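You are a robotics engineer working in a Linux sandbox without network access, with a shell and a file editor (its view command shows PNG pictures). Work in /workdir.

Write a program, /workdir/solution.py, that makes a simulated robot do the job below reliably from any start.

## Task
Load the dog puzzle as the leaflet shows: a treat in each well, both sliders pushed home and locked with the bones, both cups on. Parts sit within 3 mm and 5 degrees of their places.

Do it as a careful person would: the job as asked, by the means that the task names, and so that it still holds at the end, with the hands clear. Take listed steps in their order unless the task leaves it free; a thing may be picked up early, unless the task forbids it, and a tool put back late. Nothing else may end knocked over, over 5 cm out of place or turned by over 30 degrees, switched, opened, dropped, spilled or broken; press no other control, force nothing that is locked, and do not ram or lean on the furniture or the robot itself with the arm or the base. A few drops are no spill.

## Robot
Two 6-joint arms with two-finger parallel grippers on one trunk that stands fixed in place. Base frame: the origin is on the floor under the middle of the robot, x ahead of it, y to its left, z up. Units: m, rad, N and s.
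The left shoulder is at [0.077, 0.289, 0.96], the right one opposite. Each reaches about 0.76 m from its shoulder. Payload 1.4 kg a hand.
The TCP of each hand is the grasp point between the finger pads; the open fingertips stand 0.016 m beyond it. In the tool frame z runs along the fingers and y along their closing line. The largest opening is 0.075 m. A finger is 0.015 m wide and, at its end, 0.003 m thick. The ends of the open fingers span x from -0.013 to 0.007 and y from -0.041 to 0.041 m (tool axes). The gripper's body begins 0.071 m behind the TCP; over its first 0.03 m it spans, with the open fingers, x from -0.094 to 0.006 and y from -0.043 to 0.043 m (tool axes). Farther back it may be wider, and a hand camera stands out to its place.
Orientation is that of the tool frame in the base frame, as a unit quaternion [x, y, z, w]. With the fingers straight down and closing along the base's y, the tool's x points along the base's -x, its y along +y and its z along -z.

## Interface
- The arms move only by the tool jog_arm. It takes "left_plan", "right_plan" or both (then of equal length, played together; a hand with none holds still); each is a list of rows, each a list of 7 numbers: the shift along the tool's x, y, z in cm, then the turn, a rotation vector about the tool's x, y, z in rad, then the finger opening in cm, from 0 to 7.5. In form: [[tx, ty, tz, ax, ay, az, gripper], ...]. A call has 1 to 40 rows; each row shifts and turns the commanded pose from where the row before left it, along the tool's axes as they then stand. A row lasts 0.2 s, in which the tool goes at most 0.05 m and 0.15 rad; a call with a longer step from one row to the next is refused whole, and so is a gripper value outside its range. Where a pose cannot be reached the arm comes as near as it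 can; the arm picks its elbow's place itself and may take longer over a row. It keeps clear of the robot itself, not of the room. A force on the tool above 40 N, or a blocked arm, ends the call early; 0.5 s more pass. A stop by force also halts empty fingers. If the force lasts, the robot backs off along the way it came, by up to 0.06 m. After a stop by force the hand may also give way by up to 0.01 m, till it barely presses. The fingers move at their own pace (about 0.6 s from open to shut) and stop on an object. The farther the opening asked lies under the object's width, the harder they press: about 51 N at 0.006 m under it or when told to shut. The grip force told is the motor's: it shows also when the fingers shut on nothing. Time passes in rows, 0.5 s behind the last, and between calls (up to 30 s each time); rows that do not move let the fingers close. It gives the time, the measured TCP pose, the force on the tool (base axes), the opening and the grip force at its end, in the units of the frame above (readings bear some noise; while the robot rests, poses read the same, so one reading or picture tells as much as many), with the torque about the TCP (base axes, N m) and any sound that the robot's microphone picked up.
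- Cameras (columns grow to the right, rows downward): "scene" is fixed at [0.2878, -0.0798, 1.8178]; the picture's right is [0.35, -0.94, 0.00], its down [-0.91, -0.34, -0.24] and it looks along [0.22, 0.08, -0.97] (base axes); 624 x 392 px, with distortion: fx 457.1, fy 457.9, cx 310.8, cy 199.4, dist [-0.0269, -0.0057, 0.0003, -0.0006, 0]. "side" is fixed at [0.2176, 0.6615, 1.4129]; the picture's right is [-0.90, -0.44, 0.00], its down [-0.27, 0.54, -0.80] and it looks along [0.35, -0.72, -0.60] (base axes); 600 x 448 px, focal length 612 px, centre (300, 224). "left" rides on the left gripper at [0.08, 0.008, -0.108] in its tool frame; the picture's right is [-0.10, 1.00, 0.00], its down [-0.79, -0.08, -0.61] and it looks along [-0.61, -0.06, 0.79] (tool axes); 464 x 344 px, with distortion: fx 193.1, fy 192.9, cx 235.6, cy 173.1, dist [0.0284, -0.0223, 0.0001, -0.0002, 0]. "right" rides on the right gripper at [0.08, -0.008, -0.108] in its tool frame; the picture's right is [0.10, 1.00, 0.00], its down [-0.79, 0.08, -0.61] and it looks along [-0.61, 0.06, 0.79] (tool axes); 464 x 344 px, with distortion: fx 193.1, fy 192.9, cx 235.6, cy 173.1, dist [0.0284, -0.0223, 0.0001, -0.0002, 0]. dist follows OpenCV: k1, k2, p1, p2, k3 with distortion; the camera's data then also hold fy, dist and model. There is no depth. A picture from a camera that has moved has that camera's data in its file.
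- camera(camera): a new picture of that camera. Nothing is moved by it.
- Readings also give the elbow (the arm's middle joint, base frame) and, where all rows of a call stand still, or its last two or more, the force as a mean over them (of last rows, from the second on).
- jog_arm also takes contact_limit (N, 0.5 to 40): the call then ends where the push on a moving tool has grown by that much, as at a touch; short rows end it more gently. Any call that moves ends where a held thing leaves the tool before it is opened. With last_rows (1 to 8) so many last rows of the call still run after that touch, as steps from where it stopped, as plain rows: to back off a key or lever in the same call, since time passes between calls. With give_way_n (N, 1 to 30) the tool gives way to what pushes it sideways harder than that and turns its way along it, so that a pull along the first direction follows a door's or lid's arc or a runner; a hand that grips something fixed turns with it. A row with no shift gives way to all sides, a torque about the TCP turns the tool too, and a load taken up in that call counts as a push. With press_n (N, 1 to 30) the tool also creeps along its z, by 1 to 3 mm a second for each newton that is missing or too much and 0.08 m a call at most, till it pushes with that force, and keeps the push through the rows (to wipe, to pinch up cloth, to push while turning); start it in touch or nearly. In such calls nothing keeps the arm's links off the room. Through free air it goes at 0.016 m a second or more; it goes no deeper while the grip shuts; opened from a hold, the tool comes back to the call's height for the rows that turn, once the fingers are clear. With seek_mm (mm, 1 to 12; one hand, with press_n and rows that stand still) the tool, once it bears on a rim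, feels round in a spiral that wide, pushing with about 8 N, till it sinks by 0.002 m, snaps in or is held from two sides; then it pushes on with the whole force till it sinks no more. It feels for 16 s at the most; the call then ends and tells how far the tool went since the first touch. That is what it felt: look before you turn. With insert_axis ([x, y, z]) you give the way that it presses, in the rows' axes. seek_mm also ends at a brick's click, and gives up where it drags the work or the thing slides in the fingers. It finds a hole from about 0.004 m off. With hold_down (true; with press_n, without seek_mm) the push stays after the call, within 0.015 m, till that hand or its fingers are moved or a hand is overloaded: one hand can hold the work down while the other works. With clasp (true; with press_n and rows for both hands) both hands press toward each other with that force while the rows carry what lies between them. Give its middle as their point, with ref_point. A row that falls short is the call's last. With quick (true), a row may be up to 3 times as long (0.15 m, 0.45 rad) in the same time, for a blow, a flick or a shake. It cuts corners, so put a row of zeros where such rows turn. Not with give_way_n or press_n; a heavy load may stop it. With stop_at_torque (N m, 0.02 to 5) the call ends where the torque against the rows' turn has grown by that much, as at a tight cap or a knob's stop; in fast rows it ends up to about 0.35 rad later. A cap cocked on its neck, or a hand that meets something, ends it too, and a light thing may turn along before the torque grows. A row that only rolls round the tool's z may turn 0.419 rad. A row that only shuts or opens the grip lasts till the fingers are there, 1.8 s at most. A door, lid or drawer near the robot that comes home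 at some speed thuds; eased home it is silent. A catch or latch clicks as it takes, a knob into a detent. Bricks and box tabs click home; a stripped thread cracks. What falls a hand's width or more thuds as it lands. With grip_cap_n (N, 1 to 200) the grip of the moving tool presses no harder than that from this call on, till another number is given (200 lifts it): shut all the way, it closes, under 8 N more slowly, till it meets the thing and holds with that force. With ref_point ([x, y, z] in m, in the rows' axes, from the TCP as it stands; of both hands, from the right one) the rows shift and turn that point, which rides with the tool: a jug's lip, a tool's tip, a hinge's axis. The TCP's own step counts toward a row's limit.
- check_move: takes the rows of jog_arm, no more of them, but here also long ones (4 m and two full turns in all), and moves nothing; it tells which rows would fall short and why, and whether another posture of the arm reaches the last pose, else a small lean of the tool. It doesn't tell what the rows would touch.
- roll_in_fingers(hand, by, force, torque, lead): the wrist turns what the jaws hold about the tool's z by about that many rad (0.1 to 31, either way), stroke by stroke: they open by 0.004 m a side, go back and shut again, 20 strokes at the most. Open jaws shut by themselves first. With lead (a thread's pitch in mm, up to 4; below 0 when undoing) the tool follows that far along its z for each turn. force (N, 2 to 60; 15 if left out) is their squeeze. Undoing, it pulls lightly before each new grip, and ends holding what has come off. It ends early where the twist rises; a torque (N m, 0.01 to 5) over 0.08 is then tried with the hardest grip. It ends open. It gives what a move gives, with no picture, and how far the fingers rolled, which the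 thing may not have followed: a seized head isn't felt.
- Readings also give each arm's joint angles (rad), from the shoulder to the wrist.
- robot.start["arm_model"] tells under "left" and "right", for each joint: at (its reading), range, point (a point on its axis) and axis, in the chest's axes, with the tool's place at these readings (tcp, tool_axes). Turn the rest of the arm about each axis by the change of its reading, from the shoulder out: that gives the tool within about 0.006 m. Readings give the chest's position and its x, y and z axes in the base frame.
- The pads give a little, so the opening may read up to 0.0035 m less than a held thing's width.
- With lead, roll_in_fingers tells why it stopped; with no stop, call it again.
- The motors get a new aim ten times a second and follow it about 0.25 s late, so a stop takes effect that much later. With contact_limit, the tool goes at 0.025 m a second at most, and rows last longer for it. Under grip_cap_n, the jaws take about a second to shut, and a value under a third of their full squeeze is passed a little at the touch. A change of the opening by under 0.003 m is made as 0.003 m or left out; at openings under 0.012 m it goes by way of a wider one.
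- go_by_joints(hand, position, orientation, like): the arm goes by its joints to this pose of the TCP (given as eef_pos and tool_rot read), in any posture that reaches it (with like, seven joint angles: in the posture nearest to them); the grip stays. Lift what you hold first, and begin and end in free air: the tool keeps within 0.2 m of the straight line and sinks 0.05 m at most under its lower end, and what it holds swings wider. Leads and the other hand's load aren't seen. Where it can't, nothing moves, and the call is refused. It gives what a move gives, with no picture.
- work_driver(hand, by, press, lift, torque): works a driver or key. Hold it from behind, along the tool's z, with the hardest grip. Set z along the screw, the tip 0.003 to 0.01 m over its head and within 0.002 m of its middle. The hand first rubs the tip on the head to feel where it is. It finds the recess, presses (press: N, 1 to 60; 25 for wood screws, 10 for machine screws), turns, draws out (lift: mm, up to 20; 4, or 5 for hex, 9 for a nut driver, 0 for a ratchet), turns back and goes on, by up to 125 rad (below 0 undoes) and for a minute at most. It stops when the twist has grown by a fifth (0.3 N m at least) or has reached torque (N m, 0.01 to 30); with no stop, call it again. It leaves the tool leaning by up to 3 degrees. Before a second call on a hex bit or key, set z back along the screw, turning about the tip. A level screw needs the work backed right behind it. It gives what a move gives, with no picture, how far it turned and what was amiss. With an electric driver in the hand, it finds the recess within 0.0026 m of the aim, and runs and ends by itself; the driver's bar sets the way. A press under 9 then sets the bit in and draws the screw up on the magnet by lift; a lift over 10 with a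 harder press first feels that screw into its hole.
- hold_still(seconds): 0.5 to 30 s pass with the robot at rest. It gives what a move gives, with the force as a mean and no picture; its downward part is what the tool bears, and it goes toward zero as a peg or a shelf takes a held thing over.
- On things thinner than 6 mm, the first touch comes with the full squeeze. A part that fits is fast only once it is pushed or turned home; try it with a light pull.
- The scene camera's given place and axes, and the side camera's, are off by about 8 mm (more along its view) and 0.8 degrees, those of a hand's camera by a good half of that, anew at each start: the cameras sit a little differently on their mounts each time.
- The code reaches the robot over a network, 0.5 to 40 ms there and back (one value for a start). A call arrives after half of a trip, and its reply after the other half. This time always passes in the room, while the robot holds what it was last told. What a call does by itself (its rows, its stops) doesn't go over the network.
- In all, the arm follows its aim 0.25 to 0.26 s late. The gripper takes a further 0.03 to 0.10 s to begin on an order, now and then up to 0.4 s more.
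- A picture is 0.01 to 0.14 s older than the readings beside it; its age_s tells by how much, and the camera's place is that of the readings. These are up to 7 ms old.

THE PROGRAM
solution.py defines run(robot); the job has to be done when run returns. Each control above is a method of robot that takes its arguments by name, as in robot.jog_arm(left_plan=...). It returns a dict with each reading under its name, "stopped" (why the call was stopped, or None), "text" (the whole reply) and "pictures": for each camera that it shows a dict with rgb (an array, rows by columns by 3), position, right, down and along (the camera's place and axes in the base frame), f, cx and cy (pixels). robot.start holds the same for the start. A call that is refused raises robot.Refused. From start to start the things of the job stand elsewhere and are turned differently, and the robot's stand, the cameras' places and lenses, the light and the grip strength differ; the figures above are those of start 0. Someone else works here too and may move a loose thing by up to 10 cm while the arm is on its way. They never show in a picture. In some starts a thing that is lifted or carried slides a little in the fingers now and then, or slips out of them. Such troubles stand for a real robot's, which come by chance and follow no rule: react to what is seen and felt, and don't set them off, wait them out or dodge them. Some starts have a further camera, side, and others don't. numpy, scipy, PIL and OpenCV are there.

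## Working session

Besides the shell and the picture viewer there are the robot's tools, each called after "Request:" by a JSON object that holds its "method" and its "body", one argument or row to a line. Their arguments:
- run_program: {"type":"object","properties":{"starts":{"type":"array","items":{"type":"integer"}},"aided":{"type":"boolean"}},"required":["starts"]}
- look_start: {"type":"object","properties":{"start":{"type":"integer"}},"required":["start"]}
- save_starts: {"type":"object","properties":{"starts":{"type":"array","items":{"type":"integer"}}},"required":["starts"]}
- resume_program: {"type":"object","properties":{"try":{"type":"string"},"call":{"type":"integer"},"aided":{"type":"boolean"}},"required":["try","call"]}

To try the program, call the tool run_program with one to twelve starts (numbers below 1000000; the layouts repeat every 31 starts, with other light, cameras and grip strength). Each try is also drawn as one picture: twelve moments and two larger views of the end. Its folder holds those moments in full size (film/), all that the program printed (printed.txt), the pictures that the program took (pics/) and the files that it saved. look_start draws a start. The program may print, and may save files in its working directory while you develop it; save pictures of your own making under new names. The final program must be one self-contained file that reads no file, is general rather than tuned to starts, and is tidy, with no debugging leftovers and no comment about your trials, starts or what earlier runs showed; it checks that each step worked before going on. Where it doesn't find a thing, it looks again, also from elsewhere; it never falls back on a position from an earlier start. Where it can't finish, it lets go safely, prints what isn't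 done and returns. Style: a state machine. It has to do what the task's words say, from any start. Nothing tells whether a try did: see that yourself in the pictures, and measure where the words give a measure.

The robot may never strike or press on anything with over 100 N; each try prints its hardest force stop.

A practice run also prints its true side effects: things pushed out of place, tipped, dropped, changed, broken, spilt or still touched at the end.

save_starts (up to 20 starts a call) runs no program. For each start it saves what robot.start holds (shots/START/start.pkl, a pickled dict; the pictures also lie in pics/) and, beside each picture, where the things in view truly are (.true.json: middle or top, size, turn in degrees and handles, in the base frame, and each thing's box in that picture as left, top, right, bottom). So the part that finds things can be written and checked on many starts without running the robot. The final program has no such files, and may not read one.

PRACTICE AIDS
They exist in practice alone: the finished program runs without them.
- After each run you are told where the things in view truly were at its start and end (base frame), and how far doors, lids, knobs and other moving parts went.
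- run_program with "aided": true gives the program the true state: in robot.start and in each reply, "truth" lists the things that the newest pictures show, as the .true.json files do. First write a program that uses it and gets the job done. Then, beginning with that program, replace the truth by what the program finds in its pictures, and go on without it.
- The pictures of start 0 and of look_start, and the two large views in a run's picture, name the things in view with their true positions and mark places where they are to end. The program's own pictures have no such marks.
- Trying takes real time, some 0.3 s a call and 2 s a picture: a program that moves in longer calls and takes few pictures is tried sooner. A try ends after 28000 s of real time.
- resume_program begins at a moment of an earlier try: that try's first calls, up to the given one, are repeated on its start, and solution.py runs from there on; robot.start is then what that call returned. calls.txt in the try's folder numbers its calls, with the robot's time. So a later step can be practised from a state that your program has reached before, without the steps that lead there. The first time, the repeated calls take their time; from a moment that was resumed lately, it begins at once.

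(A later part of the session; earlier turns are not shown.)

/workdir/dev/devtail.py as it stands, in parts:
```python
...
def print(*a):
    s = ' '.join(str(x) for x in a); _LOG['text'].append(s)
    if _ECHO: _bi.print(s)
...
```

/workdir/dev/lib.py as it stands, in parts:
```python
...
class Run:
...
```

```bash
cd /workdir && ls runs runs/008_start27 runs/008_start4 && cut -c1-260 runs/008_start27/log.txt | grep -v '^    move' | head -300
```

```text
runs:
003_start8
004_start8
005_start15
005_start8
005_start9
006_start8
007_start8
008_start27
008_start4

runs/008_start27:
calls.txt
film
film.png
log.pkl
log.txt
pics
printed.txt
solution.py

runs/008_start4:
calls.txt
film
film.png
log.pkl
log.txt
pics
printed.txt
solution.py
[0] call 0 t=0 SURVEY
[1] call 5 t=10 CALIBRATE
    pic 6 board 694 0.89 jump 3.97deg 13.5mm BOARD MOVED 3
    pic 8 board 546 0.96 jump 1.14deg 4.9mm
    pic 10 board 565 0.92 jump 0.26deg 2.1mm
    pic 12 board 648 0.95 jump 0.60deg 3.2mm
    pic 14 board 214 0.88 jump 0.21deg 2.0mm
    pic 17 board 531 0.97 jump 2.53deg 19.8mm BOARD MOVED 4
    pic 19 board 553 0.98 jump 0.40deg 2.5mm
    pic 21 board 410 0.89 jump 0.31deg 2.9mm
    pic 23 board 446 0.95 jump 0.47deg 1.7mm
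    pic 25 board 610 0.98 jump 0.32deg 1.5mm
[2] call 27 t=69 SURVEY
    board [486.  138.9] -89.6 tray [ 505. -175.] s(497,-106)0.97 s(498,-240)0.97 b(558,-171)0.80 b(486,-171)0.80 c(569,-230)0.72 c(567,-112)0.72 t(430,-147)0.86 t(410,-107)0.83 t(431,-198)0.82 t(406,-269)0.78 t(734,-139)0.71 t(730,-256)0.70 t(758,3)0.59
[3] call 28 t=69 CHOOSE
    plan 4.1 right slider [ 498.4 -240.   744. ] tilt 7 yaw -30 w 17 -> left slider relay [300.  60.]
[4] call 28 t=69 APPROACH
    pic 29 no board
    plan 3.9 right slider [ 499.8 -244.6  744. ] tilt 7 yaw -29 w 17 -> left slider relay [300.  60.]
[5] call 30 t=76 GRASP
    pic 31 no board
[6] call 34 t=83 CARRY
    pic 35 board 411 0.86 jump 0.17deg 1.6mm
   held 92 0.83 [-0.3 -4.1  0.5  1.9 -1.1  1.1]
[7] call 36 t=90 SET_DOWN
[8] call 37 t=92 RELEASE
[9] call 39 t=95 CHOOSE
    plan 1.2 left slider [298.9  61.2 740. ] tilt 7 yaw -70 w 17 -> left slider 
[10] call 39 t=95 APPROACH
    pic 41 board 298 0.82 jump 0.46deg 3.1mm
    plan 0.7 left slider [298.3  60.3 740. ] tilt 7 yaw -68 w 17 -> left slider 
[11] call 42 t=110 GRASP
    pic 43 board 168 0.81 jump 0.15deg 1.0mm
[12] call 46 t=116 CARRY
    pic 47 board 473 0.92 jump 0.06deg 1.5mm
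   held 92 0.84 [ 0.2 -0.1  0.5 -1.   0.2  1.7]
[13] call 48 t=122 INSERT
    pic 49 board 443 0.92 jump 0.16deg 1.2mm
   held 90 0.82 [ 0.2 -0.5  0.1 -0.   0.1  0.5]
ready [-0.2  0.3 -0.2] [-1.4  1.  -2.2]
    pic 51 board 433 0.90 jump 0.08deg 1.0mm
   held 92 0.84 [-0.1  0.2  0.1 -0.2 -0.   0.3]
ready [0.2 0.  0.1] [-0.8  0.4 -1.6]
    pic 53 board 440 0.91 jump 0.07deg 0.4mm
   held 92 0.84 [ 0.   0.6 -0.2  0.1 -0.1 -0.2]
down [0.8 0.1 0.3] [-0.5  0.3  9.1] [1.6, -0.5, 2.8]
  !! stopped stopped in row 3 (left hand): it sank and bears again, or is held from two sides; the commanded pose is now the measured one
stopped in row 3 (left hand): it sank and bears again, or is held from two sides; the commanded pose is now the measured one {'stopped': 'stopped in row 3 (left hand): it sank and bears again, or is held from two sides; the commanded pose is now the measured o
    pic 55 board 405 0.87 jump 0.14deg 0.6mm
   held 70 0.63 [ 0.4  1.1  0.7 -0.5  0.3  0.2]
down [ 0.4  0.6 -0.4] [-0.4 -4.3  4.2] [0.8, 0.4, -0.2]
None {'stopped': None, 'clock': 150.1, "left joints allow a turn about the tool's z of": [2.443, -1.745], 'the left tool went since the first touch': [0.0, -0.0006, -0.0006]}
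    pic 57 board 395 0.87 jump 0.08deg 1.7mm
   held 91 0.81 [-0.2 11.1 -0.1  0.1 -0.2 -0.6]
down [10.7  0.7 -0. ] [-1.4 -1.5  3.4] [0.5, 0.8, 7.7]
None {'stopped': None, 'clock': 166.8, "left joints allow a turn about the tool's z of": [2.443, -1.745], 'the left tool went since the first touch': [-0.0002, -0.0004, -0.0006]}
[14] call 59 t=167 RELEASE
[15] call 63 t=172 INSPECT
    pic 63 board 422 0.80 jump 0.27deg 1.5mm
placed left slider 132 0.9 [-0.7 -0.3  0.1] [ 2.5  2.4 -1.7]
[16] call 64 t=172 PUSH
    pic 65 board 434 0.83 jump 0.07deg 0.5mm
    pic 68 board 278 0.77 jump 0.10deg 2.2mm
placed left slider 37 0.35 [ 1.7 -0.1  0.3] [ 1.2 -0.8 -1.4]
[0.8, -0.6, -1.5]
    pic 70 board 305 0.86 jump 0.11deg 0.6mm
placed left slider 36 0.31 [-4.3 -1.3 -2. ] [-0.  -3.3 -1.1]
[-1.2, 0.3, -1.2]
[17] call 72 t=182 CHOOSE
    plan 4.8 right slider [ 496.8 -105.6  744. ] tilt 7 yaw 40 w 17 -> right slider relay [ 320. -100.]
[18] call 72 t=182 APPROACH
    pic 74 board 315 0.78 jump 0.45deg 2.9mm
    plan 4.3 right slider [ 494.9 -102.7  744. ] tilt 7 yaw 40 w 17 -> right slider relay [ 320. -120.]
[19] call 75 t=194 GRASP
    pic 76 board 237 0.77 jump 0.39deg 2.4mm
    pic 78 board 222 0.74 jump 0.19deg 0.9mm
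    pic 80 board 225 0.75 jump 0.05deg 0.7mm
    pic 82 board 234 0.78 jump 0.07deg 0.4mm
[20] call 85 t=204 CARRY
    pic 86 board 275 0.78 jump 0.29deg 2.8mm
   held 85 0.77 [-0.6 -0.9 -0.3  1.  -0.5 -1.3]
[21] call 87 t=208 SET_DOWN
[22] call 88 t=211 RELEASE
[23] call 90 t=214 CHOOSE
    plan 1.6 left slider [ 317.3 -119.7  740. ] tilt 14 yaw -50 w 17 -> right slider 
[24] call 90 t=214 APPROACH
    pic 92 no board
    plan 1.2 left slider [ 318.2 -123.3  740. ] tilt 14 yaw -51 w 17 -> right slider 
[25] call 93 t=227 GRASP
    pic 94 no board
    pic 96 no board
    pic 98 no board
    pic 100 no board
[26] call 103 t=237 CARRY
    pic 104 board 343 0.86 jump 0.21deg 0.9mm
   held 63 0.59 [ 0.2 -7.4 -2.3  0.1  0.7 -0.7]
[27] call 105 t=242 INSERT
    pic 106 board 317 0.80 jump 0.14deg 7.9mm BOARD MOVED 8
   held 61 0.57 [ 0.4  0.6 -0.3 -0.4  0.   0.2]
ready [ 0.1  0.7 -0.2] [-1.6  4.8  0.6]
    pic 108 board 294 0.73 jump 0.34deg 1.0mm
   held 77 0.75 [ 0.6  6.1  1.6 -1.3 -0.2 -1.4]
ready [ 7.4 -1.9 -1.6] [ 2.1 11.2 -3.7]
    pic 111 board 288 0.75 jump 0.21deg 6.9mm BOARD MOVED 7
   held 76 0.72 [ 0.8  1.   0.1  0.4  0.2 -0.9]
down [ 2.1  0.1 -0.6] [-2.5  0.3 11.1] [1.4, -0.5, 1.2]
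None {'stopped': None, 'clock': 276.5, "left joints allow a turn about the tool's z of": [2.094, -1.92], 'the left tool went since the first touch': [0.0, -0.001, -0.0013]}
    pic 113 board 276 0.74 jump 0.22deg 1.0mm
   held 80 0.77 [-0.7  0.2 -0.3 -2.7  0.   1.7]
down [ 2.3 -0.  -0.3] [-4.8 -2.3  0.1] [-0.3, 0.6, 7.3]
[28] call 114 t=276 RELEASE
[29] call 118 t=282 INSPECT
    pic 118 board 356 0.76 jump 0.37deg 1.8mm
placed right slider 130 0.92 [-0.7 -0.3  0. ] [ 5.2  2.5 -1.2]
[30] call 119 t=282 PUSH
    pic 120 board 315 0.79 jump 0.30deg 1.1mm
    pic 123 board 207 0.74 jump 0.04deg 0.5mm
placed right slider 25 0.23 [-0.  -0.5  0.5] [-3.3 -0.4 -0.2]
[-1.9, 1.5, 0.8]
    pic 125 board 201 0.77 jump 0.12deg 0.3mm
placed right slider 35 0.3 [ 0.3 -0.   0.2] [ 0.2  1.  -0.8]
[-2.2, 1.8, -0.1]
[31] call 127 t=293 CHOOSE
    plan 10.4 right bone [ 482.5 -170.   744. ] tilt 0 yaw 0 w 45 -> left bone relay [320. -20.]
[32] call 127 t=293 APPROACH
    pic 129 board 151 0.76 jump 0.07deg 0.5mm
    plan 9.9 right bone [ 484.  -171.8  744. ] tilt 0 yaw 0 w 45 -> left bone relay [320. -20.]
[33] call 130 t=304 GRASP
    pic 131 no board
    pic 133 no board
    pic 135 no board
    pic 137 no board
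[34] call 140 t=316 CARRY
    pic 141 no board
   held 99 0.76 [ 0.4 -2.   0.2 -0.  -0.3  0. ]
[35] call 142 t=321 SET_DOWN
[36] call 143 t=323 RELEASE
[37] call 145 t=326 CHOOSE
    plan 7.4 left bone [318.8 -19.4 740. ] tilt 0 yaw -50 w 24 -> left bone 
[38] call 145 t=326 APPROACH
    pic 147 board 212 0.78 jump 0.17deg 1.4mm
    plan 6.9 left bone [319.7 -19.9 740. ] tilt 0 yaw -49 w 24 -> left bone 
[39] call 148 t=339 GRASP
    pic 149 board 152 0.70 jump 0.36deg 0.7mm
[40] call 152 t=347 CARRY
    pic 153 board 326 0.74 jump 0.28deg 3.1mm
   held 64 0.79 [ 0.4 -1.5  1.3 -0.9  0.1  0.3]
[41] call 154 t=352 INSERT
    pic 155 board 268 0.79 jump 0.18deg 1.0mm
   held 68 0.83 [ 0.3 -0.4 -0.9  0.5  0.3 -1.1]
ready [0.5 0.1 1.3] [2.8 1.1 1.1]
    pic 157 board 248 0.75 jump 0.05deg 0.8mm
   held 68 0.83 [ 0.2  0.3  0.1  0.3  0.  -0.6]
ready [ 0.6 -0.4  0.1] [ 0.7  2.  -0.7]
    pic 159 board 238 0.75 jump 0.12deg 0.8mm
   held 66 0.8 [-0.   1.9  0.2 -0.2 -0.1  1.1]
down [ 0.3 -2.1 -0.5] [ 1.6  0.6 -3.2] [-0.6, 0.1, 1.0]
[42] call 160 t=360 RELEASE
[43] call 162 t=362 INSPECT
    pic 162 board 295 0.72 jump 0.16deg 0.6mm
placed left bone 95 0.86 [1.1 0.5 0.2] [-0.4  0.3  2.1]
[44] call 163 t=362 CHOOSE
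    plan 13.0 right bone [ 555.3 -171.4  744. ] tilt 14 yaw 0 w 45 -> right bone relay [ 320. -100.]
[45] call 163 t=362 APPROACH
    pic 165 no board
    plan 12.4 right bone [ 555.6 -171.   744. ] tilt 14 yaw 0 w 45 -> right bone relay [ 320. -100.]
[46] call 166 t=376 GRASP
    pic 167 no board
[47] call 169 t=381 CARRY
    pic 170 board 121 0.70 jump 0.10deg 0.8mm
   held 112 0.79 [ 0.4 -3.3  0.5 -1.3 -0.3  1.9]
[48] call 171 t=386 SET_DOWN
[49] call 172 t=388 RELEASE
[50] call 174 t=391 CHOOSE
    plan 9.3 left bone [320.7 -98.9 740. ] tilt 21 yaw -60 w 24 -> right bone 
[51] call 174 t=391 APPROACH
    pic 176 no board
    plan 8.9 left bone [ 315.7 -100.7  740. ] tilt 21 yaw -59 w 24 -> right bone 
[52] call 177 t=405 GRASP
    pic 178 no board
    pic 180 no board
[53] call 183 t=413 CARRY
    pic 184 board 311 0.86 jump 0.41deg 1.2mm
   held 80 0.66 [ 0.8  2.5  4.6 -1.  -0.4  1.9]
[54] call 185 t=418 INSERT
    pic 186 board 303 0.91 jump 0.12deg 0.6mm
   held 90 0.71 [ 0.1 -5.3  1.7 -0.3 -0.5  0.6]
ready [-1.6  5.5 -1.6] [-4.6 -2.4  2.9]
    pic 188 board 312 0.96 jump 0.15deg 0.5mm
   held 114 0.88 [-0.3 -0.1 -0.6 -0.9  0.1  1.7]
ready [0.5 0.  0.7] [-1.   2.3 -3.7]
    pic 190 board 300 0.92 jump 0.14deg 0.6mm
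   held 80 0.65 [ 0.5  1.   0.6  0.6 -0.1 -1. ]
down [ 0.3 -0.9 -0.6] [0.4 0.2 0.9] [-1.3, 1.1, 0.1]
[55] call 191 t=425 RELEASE
[56] call 193 t=427 INSPECT
    pic 193 board 313 0.79 jump 0.13deg 1.0mm
placed right bone 113 0.86 [-1.1 -0.4  1.7] [ 0.7 -0.6  1.5]
[57] call 194 t=427 CHOOSE
[58] call 194 t=427 SURVEY
    board [486.7 140.5] -89.7 tray [ 505. -175.] c(567,-112)0.74 c(569,-232)0.72 t(430,-147)0.85 t(410,-107)0.83 t(431,-198)0.83 t(406,-269)0.77 t(734,-139)0.71 t(730,-256)0.69
[59] call 196 t=436 CHOOSE
    plan 2.2 right cup [ 568.8 -232.   744. ] tilt 21 yaw -30 w 19 -> right cup 
[60] call 196 t=436 APPROACH
    pic 197 no board
[61] call 198 t=444 SURVEY
    board [486.7 140.5] -89.7 tray [ 505. -175.] c(567,-112)0.73 c(569,-232)0.72 t(430,-147)0.85 t(410,-107)0.84 t(431,-198)0.82 t(406,-269)0.77 t(734,-139)0.70 t(730,-256)0.69
[62] call 200 t=449 CHOOSE
    plan 2.2 right cup [ 568.8 -232.   744. ] tilt 21 yaw -30 w 19 -> right cup 
[63] call 200 t=449 APPROACH
    pic 201 no board
    plan 1.8 right cup [ 569.7 -231.   744. ] tilt 21 yaw -30 w 19 -> right cup 
[64] call 202 t=458 GRASP
    pic 203 no board
[65] call 205 t=462 CARRY
    pic 206 board 367 0.78 jump 0.11deg 1.7mm
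   held 114 0.68 [ 0.3 -3.3 -0.  -0.2  0.2  1.2]
[66] call 207 t=468 INSERT
    pic 208 board 318 0.79 jump 0.19deg 0.2mm
   held 117 0.7 [-0.2  0.6  0.  -0.5 -0.3  0.7]
ready [0.7 0.2 0.4] [-0.4  2.1 -0.9]
    pic 210 board 320 0.81 jump 0.25deg 1.0mm
   held 122 0.75 [-0.7 -1.2  0.1  0.5 -0.2 -0.2]
ready [-0.1 -1.3 -0.1] [-0.1 -0.1 -1.7]
    pic 212 board 310 0.82 jump 0.15deg 1.0mm
   held 122 0.76 [-0.1 -0.3  0.  -0.1 -0.   0.2]
down [-0.3 -0.5 -0. ] [0.  0.  2.9] [-2.0, -1.1, -0.5]
[67] call 213 t=474 RELEASE
[68] call 215 t=477 INSPECT
    pic 215 board 340 0.68 jump 0.13deg 0.5mm
placed right cup 117 0.7 [0.9 1.2 0. ] [-2.5  2.3 -2.2]
[69] call 216 t=477 CHOOSE
    plan 5.3 right cup [ 567.2 -112.   744. ] tilt 21 yaw 40 w 19 -> left cup relay [300.  60.]
[70] call 216 t=477 APPROACH
    pic 217 board 306 0.66 jump 0.22deg 0.9mm
    plan 5.2 right cup [ 569.1 -109.5  744. ] tilt 21 yaw 40 w 19 -> left cup relay [300.  60.]
[71] call 218 t=481 GRASP
    pic 219 board 239 0.60 jump 0.07deg 1.5mm
[72] call 222 t=489 CARRY
    pic 223 board 250 0.68 jump 0.29deg 1.8mm
   held 111 0.69 [-0.2 -0.3  0.   0.1 -0.4  1.9]
[73] call 224 t=494 SET_DOWN
[74] call 225 t=497 RELEASE
[75] call 227 t=500 CHOOSE
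    plan 0.9 left cup [297.3  61.8 740. ] tilt 0 yaw -50 w 19 -> left cup 
[76] call 227 t=500 APPROACH
    pic 229 board 264 0.85 jump 0.33deg 2.5mm
    plan 0.3 left cup [297.6  58.6 740. ] tilt 0 yaw -50 w 19 -> left cup 
[77] call 230 t=513 GRASP
    pic 231 board 140 0.84 jump 0.21deg 1.3mm
[78] call 234 t=519 CARRY
    pic 235 board 295 0.69 jump 0.34deg 2.7mm
   held 100 0.69 [-0.  -1.  -0.   1.3  0.3  0.9]
[79] call 236 t=524 INSERT
    pic 237 board 243 0.77 jump 0.08deg 0.5mm
   held 109 0.77 [-0.2 -1.9 -0.   1.  -0.2  0. ]
ready [-1.1 -1.4  0.3] [-0.   0.3  0. ]
    pic 239 board 255 0.73 jump 0.19deg 0.8mm
   held 120 0.81 [-0.  -1.2 -0.   1.3 -0.  -1.3]
ready [-0.8 -1.  -0.2] [ 0.6 -0.3  0.5]
    pic 241 board 236 0.80 jump 0.08deg 0.5mm
   held 115 0.82 [ 0.3 -1.4 -0.   0.7  0.1 -0.4]
down [-1.  -0.6  0.2] [-0.   0.7  3.4] [0.6, -0.4, 1.9]
None {'stopped': None, 'clock': 547.5, "left joints allow a turn about the tool's z of": [2.094, -1.92], 'the left tool went since the first touch': [0.0001, -0.0007, -0.0009]}
    pic 243 board 240 0.73 jump 0.10deg 0.7mm
   held 114 0.78 [ 0.4  2.2 -0.   0.8  0.2 -1.3]
down [-1.  -0.4  0.9] [-0.5  0.3  3.9] [3.3, -0.9, 8.0]
None {'stopped': None, 'clock': 564.3, "left joints allow a turn about the tool's z of": [2.094, -1.92], 'the left tool went since the first touch': [-0.0004, 0.0004, 0.0]}
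    pic 245 board 240 0.77 jump 0.13deg 0.5mm
   held 116 0.77 [ 0.3 -0.7 -0.   0.7  0.2 -1.3]
down [-2.5 -0.3  1.8] [-1.   0.2  5.4] [1.3, -0.4, 7.0]
None {'stopped': None, 'clock': 581.1, "left joints allow a turn about the tool's z of": [2.094, -2.094], 'the left tool went since the first touch': [-0.0007, -0.0003, 0.0001]}
[80] call 247 t=581 RELEASE
[81] call 251 t=587 INSPECT
    pic 251 no board
placed left cup 114 0.82 [-1.  -1.9  0. ] [-1.  -1.5  0. ]
[82] call 252 t=587 CHOOSE
[83] call 252 t=587 FINISH
The puzzle is loaded.
left [[25.5, 16.3, -21.6, 41.2, 43.0, 30.9], [-0.0, -0.0, -0.0, 0.0, 0.0, -0.0], [0.0, -4.8, 67.2, 9.9, -2.4, 0.0], [3.0, 0.7, 0.8, 1.4, 0.6, 0.8], [-1.1, -21.6, 0.4, 3.3, 0.8, -9.0], [-6.7, -7.0, 0.5, 4.0, 0.3, -3.2]] [-0.7 -0.7 -1.4 -1.5  1.1 -1.1  2.7  6.9 
right [[-5.1, 21.6, -32.8, 7.3, -46.9, 69.7], [-0.0, 0.0, -0.0, 0.0, -0.0, -0.0], [0.0, 3.4, 54.0, 8.2, 12.9, 0.0], [2.0, 0.9, 0.2, 0.5, 1.2, 0.8], [-1.7, -24.7, 0.1, -1.9, -1.4, -6.9], [6.6, -5.5, -7.3, 4.8, 4.5, -2.7]] [-8.3 -0.2 -8.6  4.5  2.9  0.7  1.9  6.
END cpu 39s clock 591.5 calls 253 pics 93
```

View /workdir/runs/008_start27/film.png

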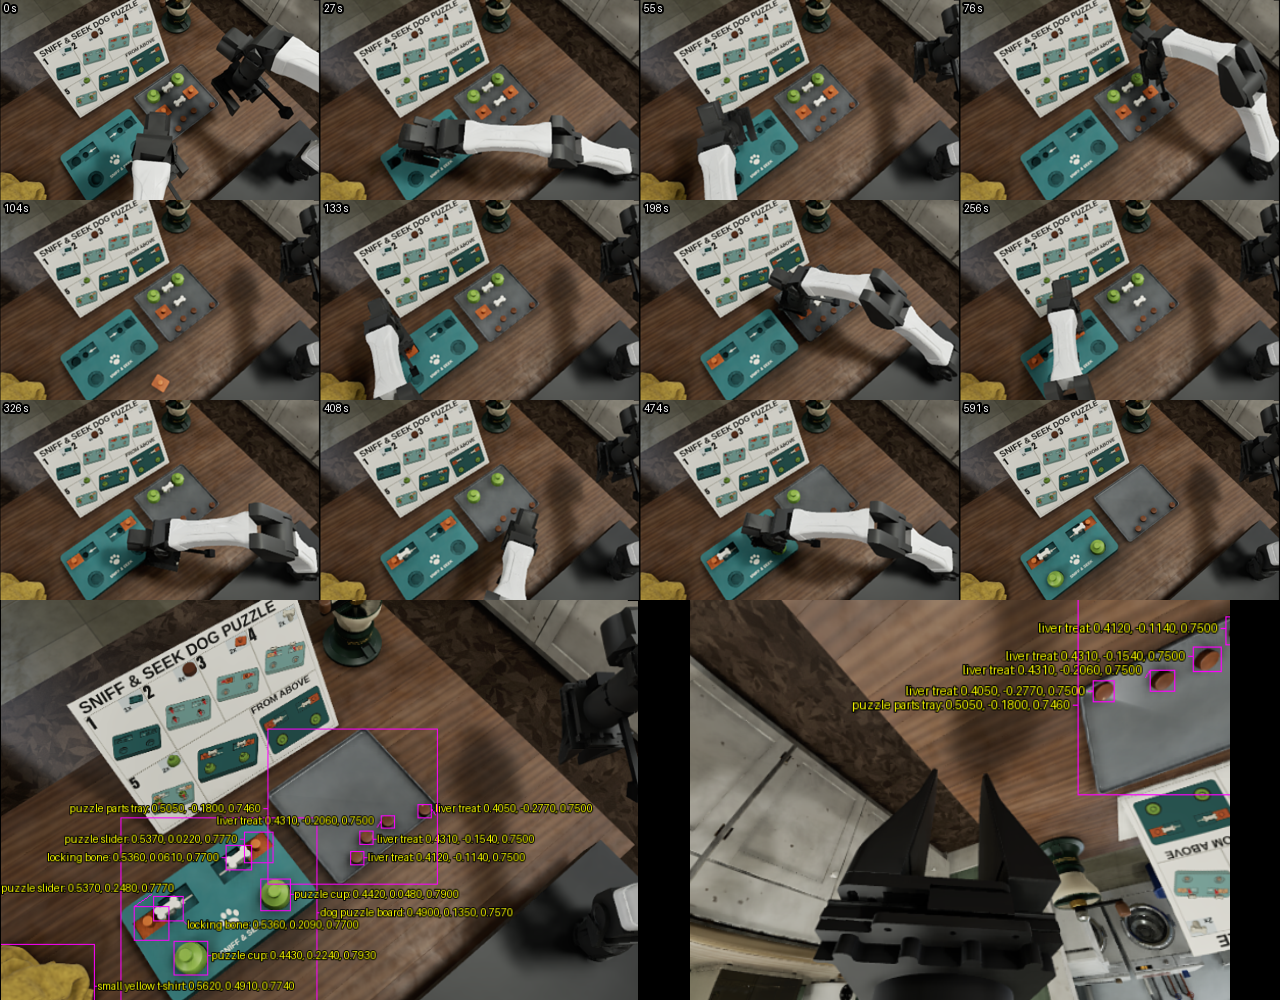

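```bash
cd /workdir && cut -c1-230 runs/008_start4/log.txt | grep -v '^    move' | grep -v '^\[.*\(CARRY\|RELEASE\|SET_DOWN\|INSPECT\)' | sed -n 12,200p | grep -v 'pic .* no board' | head -190
```

```text
    pic 25 board 456 0.99 jump 0.28deg 0.9mm
[2] call 27 t=66 SURVEY
    board [416.7 230.5] 168.9 tray [505. -70.] s(497,-139)0.98 s(495,-5)0.97 b(482,-74)0.78 b(554,-72)0.76 c(567,-131)0.72 c(567,-11)0.71 t(426,-114)0.87 t(372,-61)0.85 t(404,14)0.85 t(446,-14)0.82 t(719,-64)0.69 t(729,51)0.67
[3] call 28 t=66 CHOOSE
    plan 2.6 left slider [495.2  -4.8 744. ] tilt 21 yaw -30 w 17 -> left slider 
[4] call 28 t=66 APPROACH
    plan 2.4 left slider [494.1 -11.  744. ] tilt 21 yaw -29 w 17 -> left slider 
[5] call 30 t=76 GRASP
    pic 35 board 443 0.90 jump 0.29deg 1.7mm
   held 83 0.75 [ 0.3 -5.9  2.1  0.8 -1.  -1.8]
[7] call 36 t=89 INSERT
    pic 37 board 443 0.93 jump 0.15deg 0.6mm
   held 91 0.82 [-0.3  0.1  0.  -0.  -0.3  0. ]
ready [-0.1 -0.2  0.4] [-1.6  0.7 -0. ]
    pic 39 board 444 0.93 jump 0.11deg 0.7mm
   held 94 0.84 [-0.4  0.4 -0.4 -0.1 -0.1 -0.3]
ready [ 0.1 -0.2  0.6] [-0.1 -0.6 -0.4]
    pic 41 board 427 0.94 jump 0.17deg 0.9mm
   held 80 0.73 [-1.2 -3.7 -0.3 -0.2 -0.  -0.5]
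down [-3.8  0.8  0.6] [ 0.1 -0.9 11.6] [-0.6, -0.6, 5.1]
None {'stopped': None, 'clock': 112.1, "left joints allow a turn about the tool's z of": [3.316, -0.873], 'the left tool went since the first touch': [0.0007, -0.0008, -0.003]}
    pic 43 board 363 0.90 jump 0.25deg 1.1mm
   held 52 0.47 [-1.2 -1.5 -3.7 -2.3  0.4  2.3]
down [-2.7  3.4  3.5] [-3.2 -2.   6.9] [-2.5, -2.3, 6.9]
None {'stopped': None, 'clock': 128.8, "left joints allow a turn about the tool's z of": [3.316, -0.873], 'the left tool went since the first touch': [-0.0008, 0.0004, 0.0003]}
    pic 45 board 395 0.93 jump 0.32deg 1.2mm
   held 77 0.71 [-0.  -1.  -1.2 -2.6  1.4  2. ]
down [-3.9  6.1  4.5] [-4.1 -6.2  6.4] [1.0, -3.3, 8.7]
None {'stopped': None, 'clock': 145.6, "left joints allow a turn about the tool's z of": [3.316, -0.873], 'the left tool went since the first touch': [-0.0007, 0.0004, 0.0002]}
  !! stopped stopped in row 1 (left hand): the force on the tool passed its limit at 40 N (the readings are from after the stop); the commanded pose is now the measured one
    pic 51 board 461 0.84 jump 0.17deg 1.4mm
placed left slider 64 0.44 [-0.7  2.7 -2.5] [ 1.3 -3.  -0.2]
[10] call 52 t=151 PUSH
    pic 53 board 517 0.88 jump 0.30deg 0.6mm
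    pic 56 board 482 0.84 jump 0.49deg 2.7mm
placed left slider 0 0.0 [ 0. -0. -0.] [ 0. -0. -0.]
[-13.0, 3.8, 2.8]
[11] call 58 t=166 CHOOSE
    plan 4.2 right slider [ 496.8 -139.2  744. ] tilt 7 yaw -30 w 17 -> right slider relay [280. -20.]
[12] call 58 t=166 APPROACH
    plan 3.9 right slider [ 497.8 -143.   744. ] tilt 7 yaw -29 w 17 -> right slider relay [280. -20.]
[13] call 61 t=179 GRASP
   held 83 0.74 [-0.8 -3.1  0.2  1.2 -1.   1.2]
[17] call 70 t=197 CHOOSE
    plan 1.2 left slider [279.1 -21.  740. ] tilt 0 yaw -70 w 17 -> right slider 
[18] call 70 t=197 APPROACH
    plan 0.5 left slider [277.6 -21.8 740. ] tilt 0 yaw -69 w 17 -> right slider 
[19] call 73 t=211 GRASP
    pic 78 board 445 0.80 jump 0.20deg 1.4mm
   held 91 0.83 [-0.8  3.1 -0.4  1.8  0.5 -0.7]
[21] call 79 t=222 INSERT
    pic 80 board 390 0.81 jump 0.22deg 0.3mm
   held 89 0.82 [ 0.1  0.7  0.1  0.3  0.1 -0.6]
ready [ 0.5 -0.6  0. ] [4.9 0.3 1.4]
    pic 82 board 367 0.78 jump 0.09deg 0.5mm
   held 92 0.84 [-0.3  0.2 -0.1 -0.  -0.1 -0.1]
ready [ 0.3 -0.4  0.2] [1.7 0.1 0.1]
    pic 84 board 355 0.80 jump 0.11deg 0.7mm
   held 78 0.72 [ 0.9 -1.8 -1.3 -1.  -0.3  0.4]
down [-2.1 -0.1  1.4] [ 2.7 -2.   6.5] [1.2, 1.4, 6.2]
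None {'stopped': None, 'clock': 244.5, "left joints allow a turn about the tool's z of": [1.047, -3.142], 'the left tool went since the first touch': [0.0007, -0.0002, -0.0028], 'stops so far': '1, the hardest at 40 N'}
    pic 86 board 358 0.76 jump 0.43deg 1.8mm
   held 90 0.8 [  0.1 -10.9   4.   -1.6  -0.7  -0.3]
down [-7.6 -1.7 -2.1] [ 3.3 -4.8  3.8] [-0.9, 4.9, 7.0]
None {'stopped': None, 'clock': 261.3, "left joints allow a turn about the tool's z of": [1.047, -3.142], 'the left tool went since the first touch': [-0.0014, -0.0003, 0.0002], 'stops so far': '1, the hardest at 40 N'}
    pic 88 board 370 0.79 jump 0.10deg 1.1mm
   held 95 0.85 [ 0.6 -7.3  0.8  1.1  0.  -1. ]
down [-15.1  -5.8  -2. ] [ 3.5 -6.5  5.5] [-2.8, 2.9, 10.1]
None {'stopped': None, 'clock': 278.1, "left joints allow a turn about the tool's z of": [1.047, -3.142], 'the left tool went since the first touch': [-0.0009, 0.0004, 0.0002], 'stops so far': '1, the hardest at 40 N'}
    pic 94 board 438 0.77 jump 0.18deg 1.0mm
placed right slider 75 0.49 [-0.9 -0.8  1.6] [4.4 0.5 1.6]
[24] call 95 t=284 PUSH
    pic 96 board 419 0.81 jump 0.05deg 1.1mm
    pic 99 board 376 0.77 jump 0.68deg 2.0mm
placed right slider 11 0.09 [ 0.1  0.2 -0.9] [-3.7  2.2  0.3]
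[5.3, 0.7, 3.2]
    pic 101 board 369 0.74 jump 0.22deg 0.8mm
placed right slider 12 0.1 [-0.1 -0.4  1.4] [-4.3 -2.3 -0.2]
[5.0, 1.3, 4.5]
    pic 103 board 373 0.74 jump 0.12deg 0.4mm
placed right slider 12 0.1 [0.1 0.1 0.2] [-5.3  1.5  0.3]
[5.2, 2.9, 4.4]
[25] call 105 t=303 CHOOSE
    plan 10.4 right bone [484.3 -76.9 744. ] tilt 14 yaw 0 w 45 -> right bone relay [320.  40.]
[26] call 105 t=303 APPROACH
    plan 9.7 right bone [484.3 -77.4 744. ] tilt 14 yaw 0 w 45 -> right bone relay [320.  40.]
[27] call 108 t=316 GRASP
    pic 113 board 214 0.70 jump 0.05deg 1.6mm
   held 122 0.88 [ 0.3 -2.9 -0.2 -2.  -0.3  2.7]
[31] call 117 t=333 CHOOSE
    plan 6.9 left bone [319.4  39.  740. ] tilt 0 yaw -40 w 24 -> right bone 
[32] call 117 t=333 APPROACH
    pic 119 board 123 0.55 jump 0.37deg 1.7mm
    plan 6.5 left bone [316.5  38.2 740. ] tilt 0 yaw -41 w 24 -> right bone 
[33] call 120 t=347 GRASP
    pic 129 board 352 0.73 jump 0.13deg 0.8mm
   held 62 0.78 [-0.1 -0.9 -0.4  0.4  0.1  0. ]
[35] call 130 t=361 INSERT
    pic 131 board 338 0.73 jump 0.17deg 1.3mm
   held 65 0.82 [ 0.2  0.2 -0.2 -0.2  0.1 -0.1]
ready [ 0.4  1.2 -0. ] [-3.9  0.1 27.6]
    pic 133 board 348 0.74 jump 0.16deg 0.4mm
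   held 67 0.85 [ 0.3  2.7  0.5  0.1  0.  -0.9]
ready [ 0.5 -1.1 -0.6] [-4.  -0.  28.2]
    pic 135 board 310 0.74 jump 0.78deg 4.5mm
   held 39 0.48 [ 0.1 -2.4  0.1  1.5 -0.1  0.1]
down [ 0.2  5.3 -0.1] [-14.8  -0.9  38.5] [-0.6, 1.8, 31.2]
  !! stopped stopped in row 3 (left hand): it sank and bears again, or is held from two sides; the commanded pose is now the measured one
stopped in row 3 (left hand): it sank and bears again, or is held from two sides; the commanded pose is now the measured one {'stopped': 'stopped in row 3 (left hand): it sank and bears again, or is held from two sides; the comman
    pic 137 board 307 0.84 jump 1.06deg 3.7mm
   held 51 0.65 [ 0.1  2.4  0.2  0.8 -0.1  0.8]
down [-1.  -1.7 -0.5] [12.2 -5.1 17.1] [-0.3, -0.7, 0.3]
  !! stopped stopped in row 3 (left hand): it sank and bears again, or is held from two sides; the commanded pose is now the measured one
stopped in row 3 (left hand): it sank and bears again, or is held from two sides; the commanded pose is now the measured one {'stopped': 'stopped in row 3 (left hand): it sank and bears again, or is held from two sides; the comman
    pic 139 board 282 0.80 jump 0.17deg 0.6mm
   held 58 0.66 [-0.   3.3 -0.6  1.6  0.3 -1.5]
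down [-1.  -5.1  0.1] [16.  -5.5  9.3] [0.3, -0.1, -0.2]
None {'stopped': None, 'clock': 398.9, "left joints allow a turn about the tool's z of": [2.269, -1.92], 'the left tool went since the first touch': [-0.0002, 0.0, 0.0], 'stops so far': '1, the hardest at 40 N'}
    pic 145 board 297 0.78 jump 0.17deg 0.5mm
placed right bone 37 0.44 [-0.  -0.4 -1.7] [ 0.1 -0.1 -0.4]
[38] call 146 t=404 CHOOSE
    plan 12.0 right bone [554.8 -76.9 744. ] tilt 21 yaw 1 w 45 -> left bone relay [320.  40.]
[39] call 146 t=404 APPROACH
    plan 11.4 right bone [554.2 -75.2 744. ] tilt 21 yaw 0 w 45 -> left bone relay [320.  40.]
[40] call 149 t=414 GRASP
    pic 153 board 253 0.71 jump 0.22deg 0.9mm
   held 120 0.83 [-0.5  0.3 -1.1 -2.1 -0.4  5. ]
[44] call 157 t=431 CHOOSE
    plan 6.9 left bone [318.7  39.6 740. ] tilt 0 yaw -40 w 24 -> left bone 
[45] call 157 t=431 APPROACH
    plan 6.3 left bone [315.4  41.2 740. ] tilt 0 yaw -40 w 24 -> left bone 
[46] call 160 t=444 GRASP
    pic 170 board 281 0.80 jump 0.38deg 1.7mm
   held 58 0.75 [-0.2 -0.7 -0.3 -0.8  0.3 -0.1]
[48] call 171 t=460 INSERT
    pic 172 board 250 0.74 jump 0.13deg 2.1mm
   held 67 0.79 [-0.4  9.7  0.1  0.2  0.  -0.5]
ready [-0.8 -7.8 -0.2] [ 1.8 -1.7 26.5]
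    pic 174 board 240 0.76 jump 0.05deg 1.2mm
   held 63 0.72 [ 0.1  1.3  0.4  0.2 -0.  -0.2]
ready [ 0.9  0.4 -0.9] [-4.9  5.6  7.6]
    pic 176 board 241 0.76 jump 0.22deg 1.9mm
   held 64 0.74 [-0.  -0.1  0.1  0.   0.  -0.3]
down [ 0.9  1.8 -0.2] [-6.4  6.4 21.2] [-0.3, -1.8, 14.4]
None {'stopped': None, 'clock': 485.6, "left joints allow a turn about the tool's z of": [2.094, -1.92], 'the left tool went since the first touch': [0.0, 0.0002, -0.0001], 'stops so far': '1, the hardest at 40 N'}
    pic 178 board 234 0.74 jump 0.13deg 0.4mm
   held 65 0.73 [ 0.1  0.6 -0.   0.1 -0.   0. ]
down [ 2.3  2.5 -0.3] [-6.8  7.7 21.4] [-0.7, -1.4, 7.6]
None {'stopped': None, 'clock': 502.4, "left joints allow a turn about the tool's z of": [2.094, -2.094], 'the left tool went since the first touch': [0.0, 0.0002, -0.0001], 'stops so far': '1, the hardest at 40 N'}
    pic 180 board 234 0.74 jump 0.11deg 0.4mm
   held 64 0.72 [ 0.1  0.   0.  -0.1 -0.   0.1]
down [ 2.5  3.1 -0.6] [-7.4  7.6 21.2] [0.4, -1.7, 7.8]
None {'stopped': None, 'clock': 519.2, "left joints allow a turn about the tool's z of": [2.094, -1.92], 'the left tool went since the first touch': [-0.0001, 0.0002, -0.0001], 'stops so far': '1, the hardest at 40 N'}
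    pic 186 board 250 0.72 jump 0.17deg 1.2mm
placed left bone 16 0.12 [-0.2  0.2 -2.2] [ 0.5 -0.9  0.1]
[51] call 187 t=524 CHOOSE
    plan 5.5 left cup [567.2 -11.2 744. ] tilt 28 yaw -30 w 19 -> right cup 
[52] call 187 t=524 APPROACH
[53] call 189 t=529 SURVEY
    board [417.8 229.8] 168.5 tray [505. -70.] c(567,-131)0.73 c(566,-13)0.72 b(222,298)0.64 t(426,-114)0.87 t(404,14)0.85 t(372,-61)0.84 t(446,-14)0.82 t(719,-64)0.69 t(729,51)0.68 t(724,93)0.52
[54] call 191 t=538 CHOOSE
    plan 5.4 right cup [ 567.2 -131.2  744. ] tilt 21 yaw 20 w 19 -> right cup relay [320.  40.]
[55] call 191 t=538 APPROACH
[56] call 193 t=548 SURVEY
    board [417.8 229.8] 168.5 tray [505. -70.] c(567,-131)0.73 c(566,-13)0.72 b(222,298)0.64 t(426,-114)0.86 t(404,14)0.85 t(372,-61)0.84 t(446,-14)0.82 t(719,-64)0.69 t(729,51)0.68 t(722,94)0.52
[57] call 195 t=554 CHOOSE
    plan 5.4 right cup [ 567.2 -131.2  744. ] tilt 21 yaw 20 w 19 -> right cup relay [320.  40.]
[58] call 195 t=554 APPROACH
```

```bash
cd /workdir/dev && cat > b1.py <<'E'
from lib import *
R=Run('008_start27')
for c in R.calls[::-1]:
    if c[0]=='camera' and c[2].get('truth'):
        for t in c[2]['truth']: print(t)
        break
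print(R.L['start']['truth'][:7])
E
python3 b1.py | cut -c1-400; cat ../shots/27/pics/000_scene.true.json | python3 -c "
import json,sys
d=json.load(sys.stdin)
for t in (d if isinstance(d,list) else d.get('things',d)): print(t)" | cut -c1-300; grep -n "move" ../runs/008_start27/log.txt | sed -n 14,60p | cut -c1-160
```

```text
{'name': 'dog puzzle board', 'centre': [0.49, 0.135, 0.757], 'size': [0.296, 0.188, 0.034], 'yaw': -90.0, 'tilt': 0, 'foot_top_z': [0.74, 0.774]}
{'name': 'liver treat', 'centre': [0.412, -0.114, 0.75], 'size': [0.023, 0.023, 0.012], 'yaw': 157.0, 'tilt': 0, 'foot_top_z': [0.744, 0.756]}
{'name': 'liver treat', 'centre': [0.431, -0.154, 0.75], 'size': [0.023, 0.023, 0.012], 'yaw': -90.0, 'tilt': 0, 'foot_top_z': [0.744, 0.756]}
{'name': 'liver treat', 'centre': [0.431, -0.206, 0.75], 'size': [0.023, 0.023, 0.012], 'yaw': -90.0, 'tilt': 0, 'foot_top_z': [0.744, 0.756]}
{'name': 'liver treat', 'centre': [0.405, -0.277, 0.75], 'size': [0.023, 0.023, 0.012], 'yaw': -176.0, 'tilt': 0, 'foot_top_z': [0.744, 0.756]}
{'name': 'puzzle slider', 'centre': [0.537, 0.022, 0.777], 'size': [0.051, 0.044, 0.026], 'yaw': -90.0, 'tilt': 0, 'foot_top_z': [0.764, 0.79]}
{'name': 'puzzle cup', 'centre': [0.443, 0.224, 0.793], 'size': [0.052, 0.052, 0.045], 'yaw': -35.0, 'tilt': 6, 'foot_top_z': [0.767, 0.819]}
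{'name': 'locking bone', 'centre': [0.536, 0.209, 0.77], 'size': [0.044, 0.023, 0.042], 'yaw': -90.0, 'tilt': 0, 'foot_top_z': [0.749, 0.791]}
{'name': 'puzzle slider', 'centre': [0.537, 0.248, 0.777], 'size': [0.051, 0.044, 0.026], 'yaw': 90.0, 'tilt': 0, 'foot_top_z': [0.764, 0.79]}
{'name': 'puzzle cup', 'centre': [0.442, 0.048, 0.79], 'size': [0.052, 0.052, 0.045], 'yaw': -12.0, 'tilt': 0, 'foot_top_z': [0.768, 0.813]}
{'name': 'locking bone', 'centre': [0.536, 0.061, 0.77], 'size': [0.044, 0.023, 0.042], 'yaw': -88.0, 'tilt': 0, 'foot_top_z': [0.749, 0.791]}
{'name': 'small yellow t-shirt', 'centre': [0.562, 0.491, 0.774], 'corners': [[0.586, 0.593, 0.742], [0.459, 0.416, 0.746], [0.542, 0.384, 0.753], [0.671, 0.481, 0.749]], 'top_z': 0.86, 'own_corners': [[0.562, 0.422, 0.742], [0.562, 0.479, 0.741], [0.656, 0.52, 0.741], [0.48, 0.432, 0.745]], 'lies_open': 0.21, 'neck': [0.567, 0.582, 0.741]}
{'name': 'puzzle parts tray', 'centre': [0.505, -0.18, 0.746], 'size': [0.25, 0.23, 0.012], 'yaw': -90.0, 'tilt': 0, 'foot_top_z': [0.74, 0.752]}
{'name': 'dog puzzle leaflet', 'centre': [0.762, -0.062, 0.873], 'size': [0.42, 0.193, 0.265], 'yaw': -92.0, 'tilt': 0, 'foot_top_z': [0.74, 1.005]}
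[{'name': 'dog puzzle board', 'centre': [0.49, 0.135, 0.757], 'size': [0.296, 0.188, 0.034], 'yaw': -90.0, 'tilt': 0, 'foot_top_z': [0.74, 0.774]}, {'name': 'liver treat', 'centre': [0.412, -0.114, 0.75], 'size': [0.023, 0.023, 0.012], 'yaw': 157.0, 'tilt': 0, 'foot_top_z': [0.744, 0.756]}, {'name': 'liver treat', 'centre': [0.431, -0.154, 0.75], 'size': [0.023, 0.023, 0.012], 'yaw': -90.0, 'tilt'
{'name': 'dog puzzle board', 'centre': [0.49, 0.135, 0.757], 'size': [0.296, 0.188, 0.034], 'yaw': -90.0, 'tilt': 0, 'foot_top_z': [0.74, 0.774], 'box': [117, 213, 281, 394]}
{'name': 'liver treat', 'centre': [0.412, -0.114, 0.75], 'size': [0.023, 0.023, 0.012], 'yaw': 157.0, 'tilt': 0, 'foot_top_z': [0.744, 0.756], 'box': [342, 246, 355, 259]}
{'name': 'liver treat', 'centre': [0.431, -0.154, 0.75], 'size': [0.023, 0.023, 0.012], 'yaw': -90.0, 'tilt': 0, 'foot_top_z': [0.744, 0.756], 'box': [351, 227, 364, 239]}
{'name': 'liver treat', 'centre': [0.431, -0.206, 0.75], 'size': [0.023, 0.023, 0.012], 'yaw': -90.0, 'tilt': 0, 'foot_top_z': [0.744, 0.756], 'box': [372, 211, 385, 223]}
{'name': 'liver treat', 'centre': [0.405, -0.277, 0.75], 'size': [0.023, 0.023, 0.012], 'yaw': -176.0, 'tilt': 0, 'foot_top_z': [0.744, 0.756], 'box': [408, 200, 421, 213]}
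{'name': 'puzzle slider', 'centre': [0.499, -0.112, 0.757], 'size': [0.051, 0.044, 0.026], 'yaw': -90.0, 'tilt': 0, 'foot_top_z': [0.744, 0.77], 'box': [303, 204, 335, 227]}
{'name': 'puzzle cup', 'centre': [0.571, -0.12, 0.766], 'size': [0.052, 0.052, 0.045], 'yaw': -90.0, 'tilt': 0, 'foot_top_z': [0.744, 0.789], 'box': [287, 176, 313, 203]}
{'name': 'locking bone', 'centre': [0.487, -0.18, 0.765], 'size': [0.044, 0.023, 0.042], 'yaw': -90.0, 'tilt': 0, 'foot_top_z': [0.744, 0.786], 'box': [339, 187, 363, 209]}
{'name': 'puzzle slider', 'centre': [0.499, -0.248, 0.757], 'size': [0.051, 0.044, 0.026], 'yaw': -90.0, 'tilt': 0, 'foot_top_z': [0.744, 0.77], 'box': [356, 166, 388, 195]}
{'name': 'puzzle cup', 'centre': [0.571, -0.24, 0.766], 'size': [0.052, 0.052, 0.045], 'yaw': -90.0, 'tilt': 0, 'foot_top_z': [0.744, 0.789], 'box': [334, 143, 360, 170]}
{'name': 'locking bone', 'centre': [0.56, -0.18, 0.765], 'size': [0.044, 0.023, 0.042], 'yaw': -90.0, 'tilt': 0, 'foot_top_z': [0.744, 0.786], 'box': [316, 160, 339, 183]}
{'name': 'puzzle parts tray', 'centre': [0.505, -0.18, 0.746], 'size': [0.25, 0.23, 0.012], 'yaw': -90.0, 'tilt': 0, 'foot_top_z': [0.74, 0.752], 'box': [261, 126, 427, 277]}
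26:    move l to [281.  434.6 954.8] err [-1.5  0.1 -1. ] 0.67deg F [1.8, 0.5, -0.3] op 74.9
32:    move r to [ 495.2 -238.2  829.5] err [ 0.   1.3 -0.1] 0.38deg F [-1.9, -0.4, 0.0] op 32.4
36:    move r to [ 496.6 -242.8  774.3] err [-0.9  0.5  0.8] 0.29deg F [-0.9, 0.2, 1.4] op 32.4
38:    move r to [ 496.5 -242.3  773.3] err [-0.9  0.  -1.1] 0.10deg F [-0.4, 0.5, 0.4] op 32.4
40:    move r to [299.2  55.5 829.4] err [1.2 1.8 1.7] 0.63deg F [-1.1, -3.8, -0.3] op 17.2
44:    move r to [298.4  58.2 766.9] err [-0.7  1.7  2.8] 0.26deg F [0.6, 1.1, 2.7] op 17.2
46:    move r to [297.4  59.4 834.6] err [ 0.   0.6 -3.3] 0.17deg F [0.3, -0.2, -0.1] op 26.1
50:    move r to [ 288.3 -435.2  957.7] err [-0.5  0.8 -0.2] 0.30deg F [0.2, 0.0, -0.4] op 26.1
51:    move l to [297.7  64.6 829.5] err [-1.4  1.  -1.7] 0.33deg F [1.0, -1.2, -0.3] op 33.1
55:    move l to [296.9  63.6 770.3] err [-0.8  0.2  0.1] 0.34deg F [1.0, 0.0, 2.7] op 33.1
57:    move l to [297.8  63.2 769.3] err [-0.7 -0.4 -0.4] 0.18deg F [-0.4, 1.6, 0.5] op 33.1
59:    move l to [527.4 193.9 832.4] err [ 0.4 -0.1 -1.4] 0.22deg F [-7.6, 2.3, -0.4] op 16.8
63:    move l to [526.4 194.4 809. ] err [-0.3 -0.4 -1.1] 0.25deg F [1.5, 0.1, 1.0] op 16.8
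67:    move l to [526.3 194.8 809.5] err [-0.2  0.3 -1.7] 0.28deg F [-0.4, -0.9, -0.2] op 16.8
71:    move l to [526.  195.  795.7] err [ 0.1 -0.3  8.4] 0.26deg F [1.6, -0.5, 2.8] op 16.8
86:    move l to [533.6 193.7 824.7] err [  0.3  -0.2 -25. ] 0.79deg F [0.3, 0.0, -0.6] op 25.7
87:    move l to [533.6 193.7 834.7] err [ 0.9 -0.3 -0.7] 0.05deg F [-0.4, 0.1, 0.6] op 25.7
92:    move l to [529.  193.7 819.5] err [-0.2  0.1 -0.3] 0.12deg F [-2.4, 0.0, 0.1] op 30.8
94:    move l to [529.  193.6 793.3] err [0.4 0.8 0.6] 0.37deg F [0.5, -0.2, 0.0] op 30.8
95:    move l to [526.1 259.1 793.3] err [-0.5  0.7 -1.9] 0.30deg F [0.8, -0.6, -1.5] op 30.8
99:    move l to [525.8 261.7 793.3] err [-0.5 -1.2 -0.5] 0.17deg F [-1.2, 0.3, -1.2] op 30.8
103:    move l to [525.8 253.5 793.3] err [-0.1 -0.4  1. ] 0.10deg F [-1.4, -0.7, 0.3] op 30.8
107:    move l to [275.4 431.  951.5] err [0.3 0.9 0.1] 0.28deg F [1.0, 1.0, 0.5] op 30.8
108:    move r to [ 494.  -107.9  829.9] err [-1.7  0.5 -2.2] 0.53deg F [-7.9, -3.5, -0.9] op 33.1
112:    move r to [ 492.1 -105.   774.3] err [-0.8  0.8  0.4] 0.22deg F [4.8, 3.2, -0.2] op 33.1
114:    move r to [ 492.3 -106.   773.3] err [-2.2  0.5 -1.7] 0.32deg F [3.6, 2.3, -0.8] op 33.1
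116:    move r to [ 492.5 -105.9  773.3] err [-1.7 -0.5 -1.6] 0.24deg F [-0.7, -0.1, 2.4] op 33.1
118:    move r to [ 492.7 -106.5  773.3] err [-2.6 -0.4 -2.1] 0.33deg F [-2.8, -0.8, 0.3] op 33.1
120:    move r to [ 492.3 -106.4  773.3] err [-1.3 -0.5 -1.4] 0.32deg F [3.4, 1.2, -0.2] op 33.1
122:    move r to [ 315.5 -120.8  830.8] err [-0.7  0.  -2.3] 0.39deg F [0.8, 0.8, -0.8] op 16.8
126:    move r to [ 316.6 -120.   765.1] err [-1.   1.3  2.3] 0.29deg F [-0.1, -0.4, 3.2] op 16.8
128:    move r to [ 314.1 -119.7  835.1] err [-0.2  0.2 -1.7] 0.12deg F [0.4, 0.3, -0.9] op 25.7
132:    move r to [ 285.4 -430.5  955.7] err [ 1.  -1.   1.9] 0.48deg F [0.0, -0.6, 0.2] op 25.7
133:    move l to [ 314.2 -116.1  830.2] err [1.5 0.3 2.3] 0.17deg F [-0.5, 1.9, 0.0] op 33.9
137:    move l to [ 315.2 -119.6  770.5] err [0.5 0.9 0.3] 0.16deg F [0.0, 0.3, 0.4] op 33.9
139:    move l to [ 315.9 -117.8  769.5] err [ 0.4 -1.1  1.4] 0.12deg F [1.7, -4.5, -1.7] op 33.9
141:    move l to [ 316.5 -118.4  769.5] err [-1.2  1.  -2.3] 0.12deg F [-0.6, 0.1, 0.1] op 33.9
143:    move l to [ 315.6 -118.6  769.5] err [-0.1  0.6 -1.6] 0.13deg F [-0.5, 3.2, 0.3] op 33.9
145:    move l to [ 314.9 -118.4  769.5] err [-0.8  1.8 -2.2] 0.43deg F [1.5, -3.6, -1.2] op 33.9
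147:    move l to [523.4  87.9 831.3] err [ 0.3  0.9 -0.2] 0.12deg F [-1.6, 0.5, -1.0] op 16.8
151:    move l to [524.4  87.  805.7] err [ 2.4 -2.8  1.8] 0.84deg F [3.4, -1.0, -1.0] op 16.8
155:    move l to [529.6  86.5 805.3] err [-8.3  0.7 -5.4] 1.86deg F [-1.0, -0.2, 5.2] op 16.8
159:    move l to [529.6  84.7 789.7] err [-5.4  0.5  9.3] 1.15deg F [1.4, -0.5, 1.2] op 16.8
168:    move l to [526.3  85.1 825.8] err [  3.   -1.  -20.8] 0.59deg F [-1.3, 1.4, 0.4] op 25.7
169:    move l to [526.3  85.1 835.8] err [-3.6  1.7 -4.5] 0.74deg F [1.9, -0.6, 0.0] op 25.7
174:    move l to [528.9  80.  820.2] err [-3.4  1.3 -4. ] 0.99deg F [1.8, -0.1, -0.5] op 30.8
176:    move l to [528.7  80.  793.4] err [-3.3  1.5 -4.4] 0.83deg F [0.8, 0.1, -0.4] op 30.8
```

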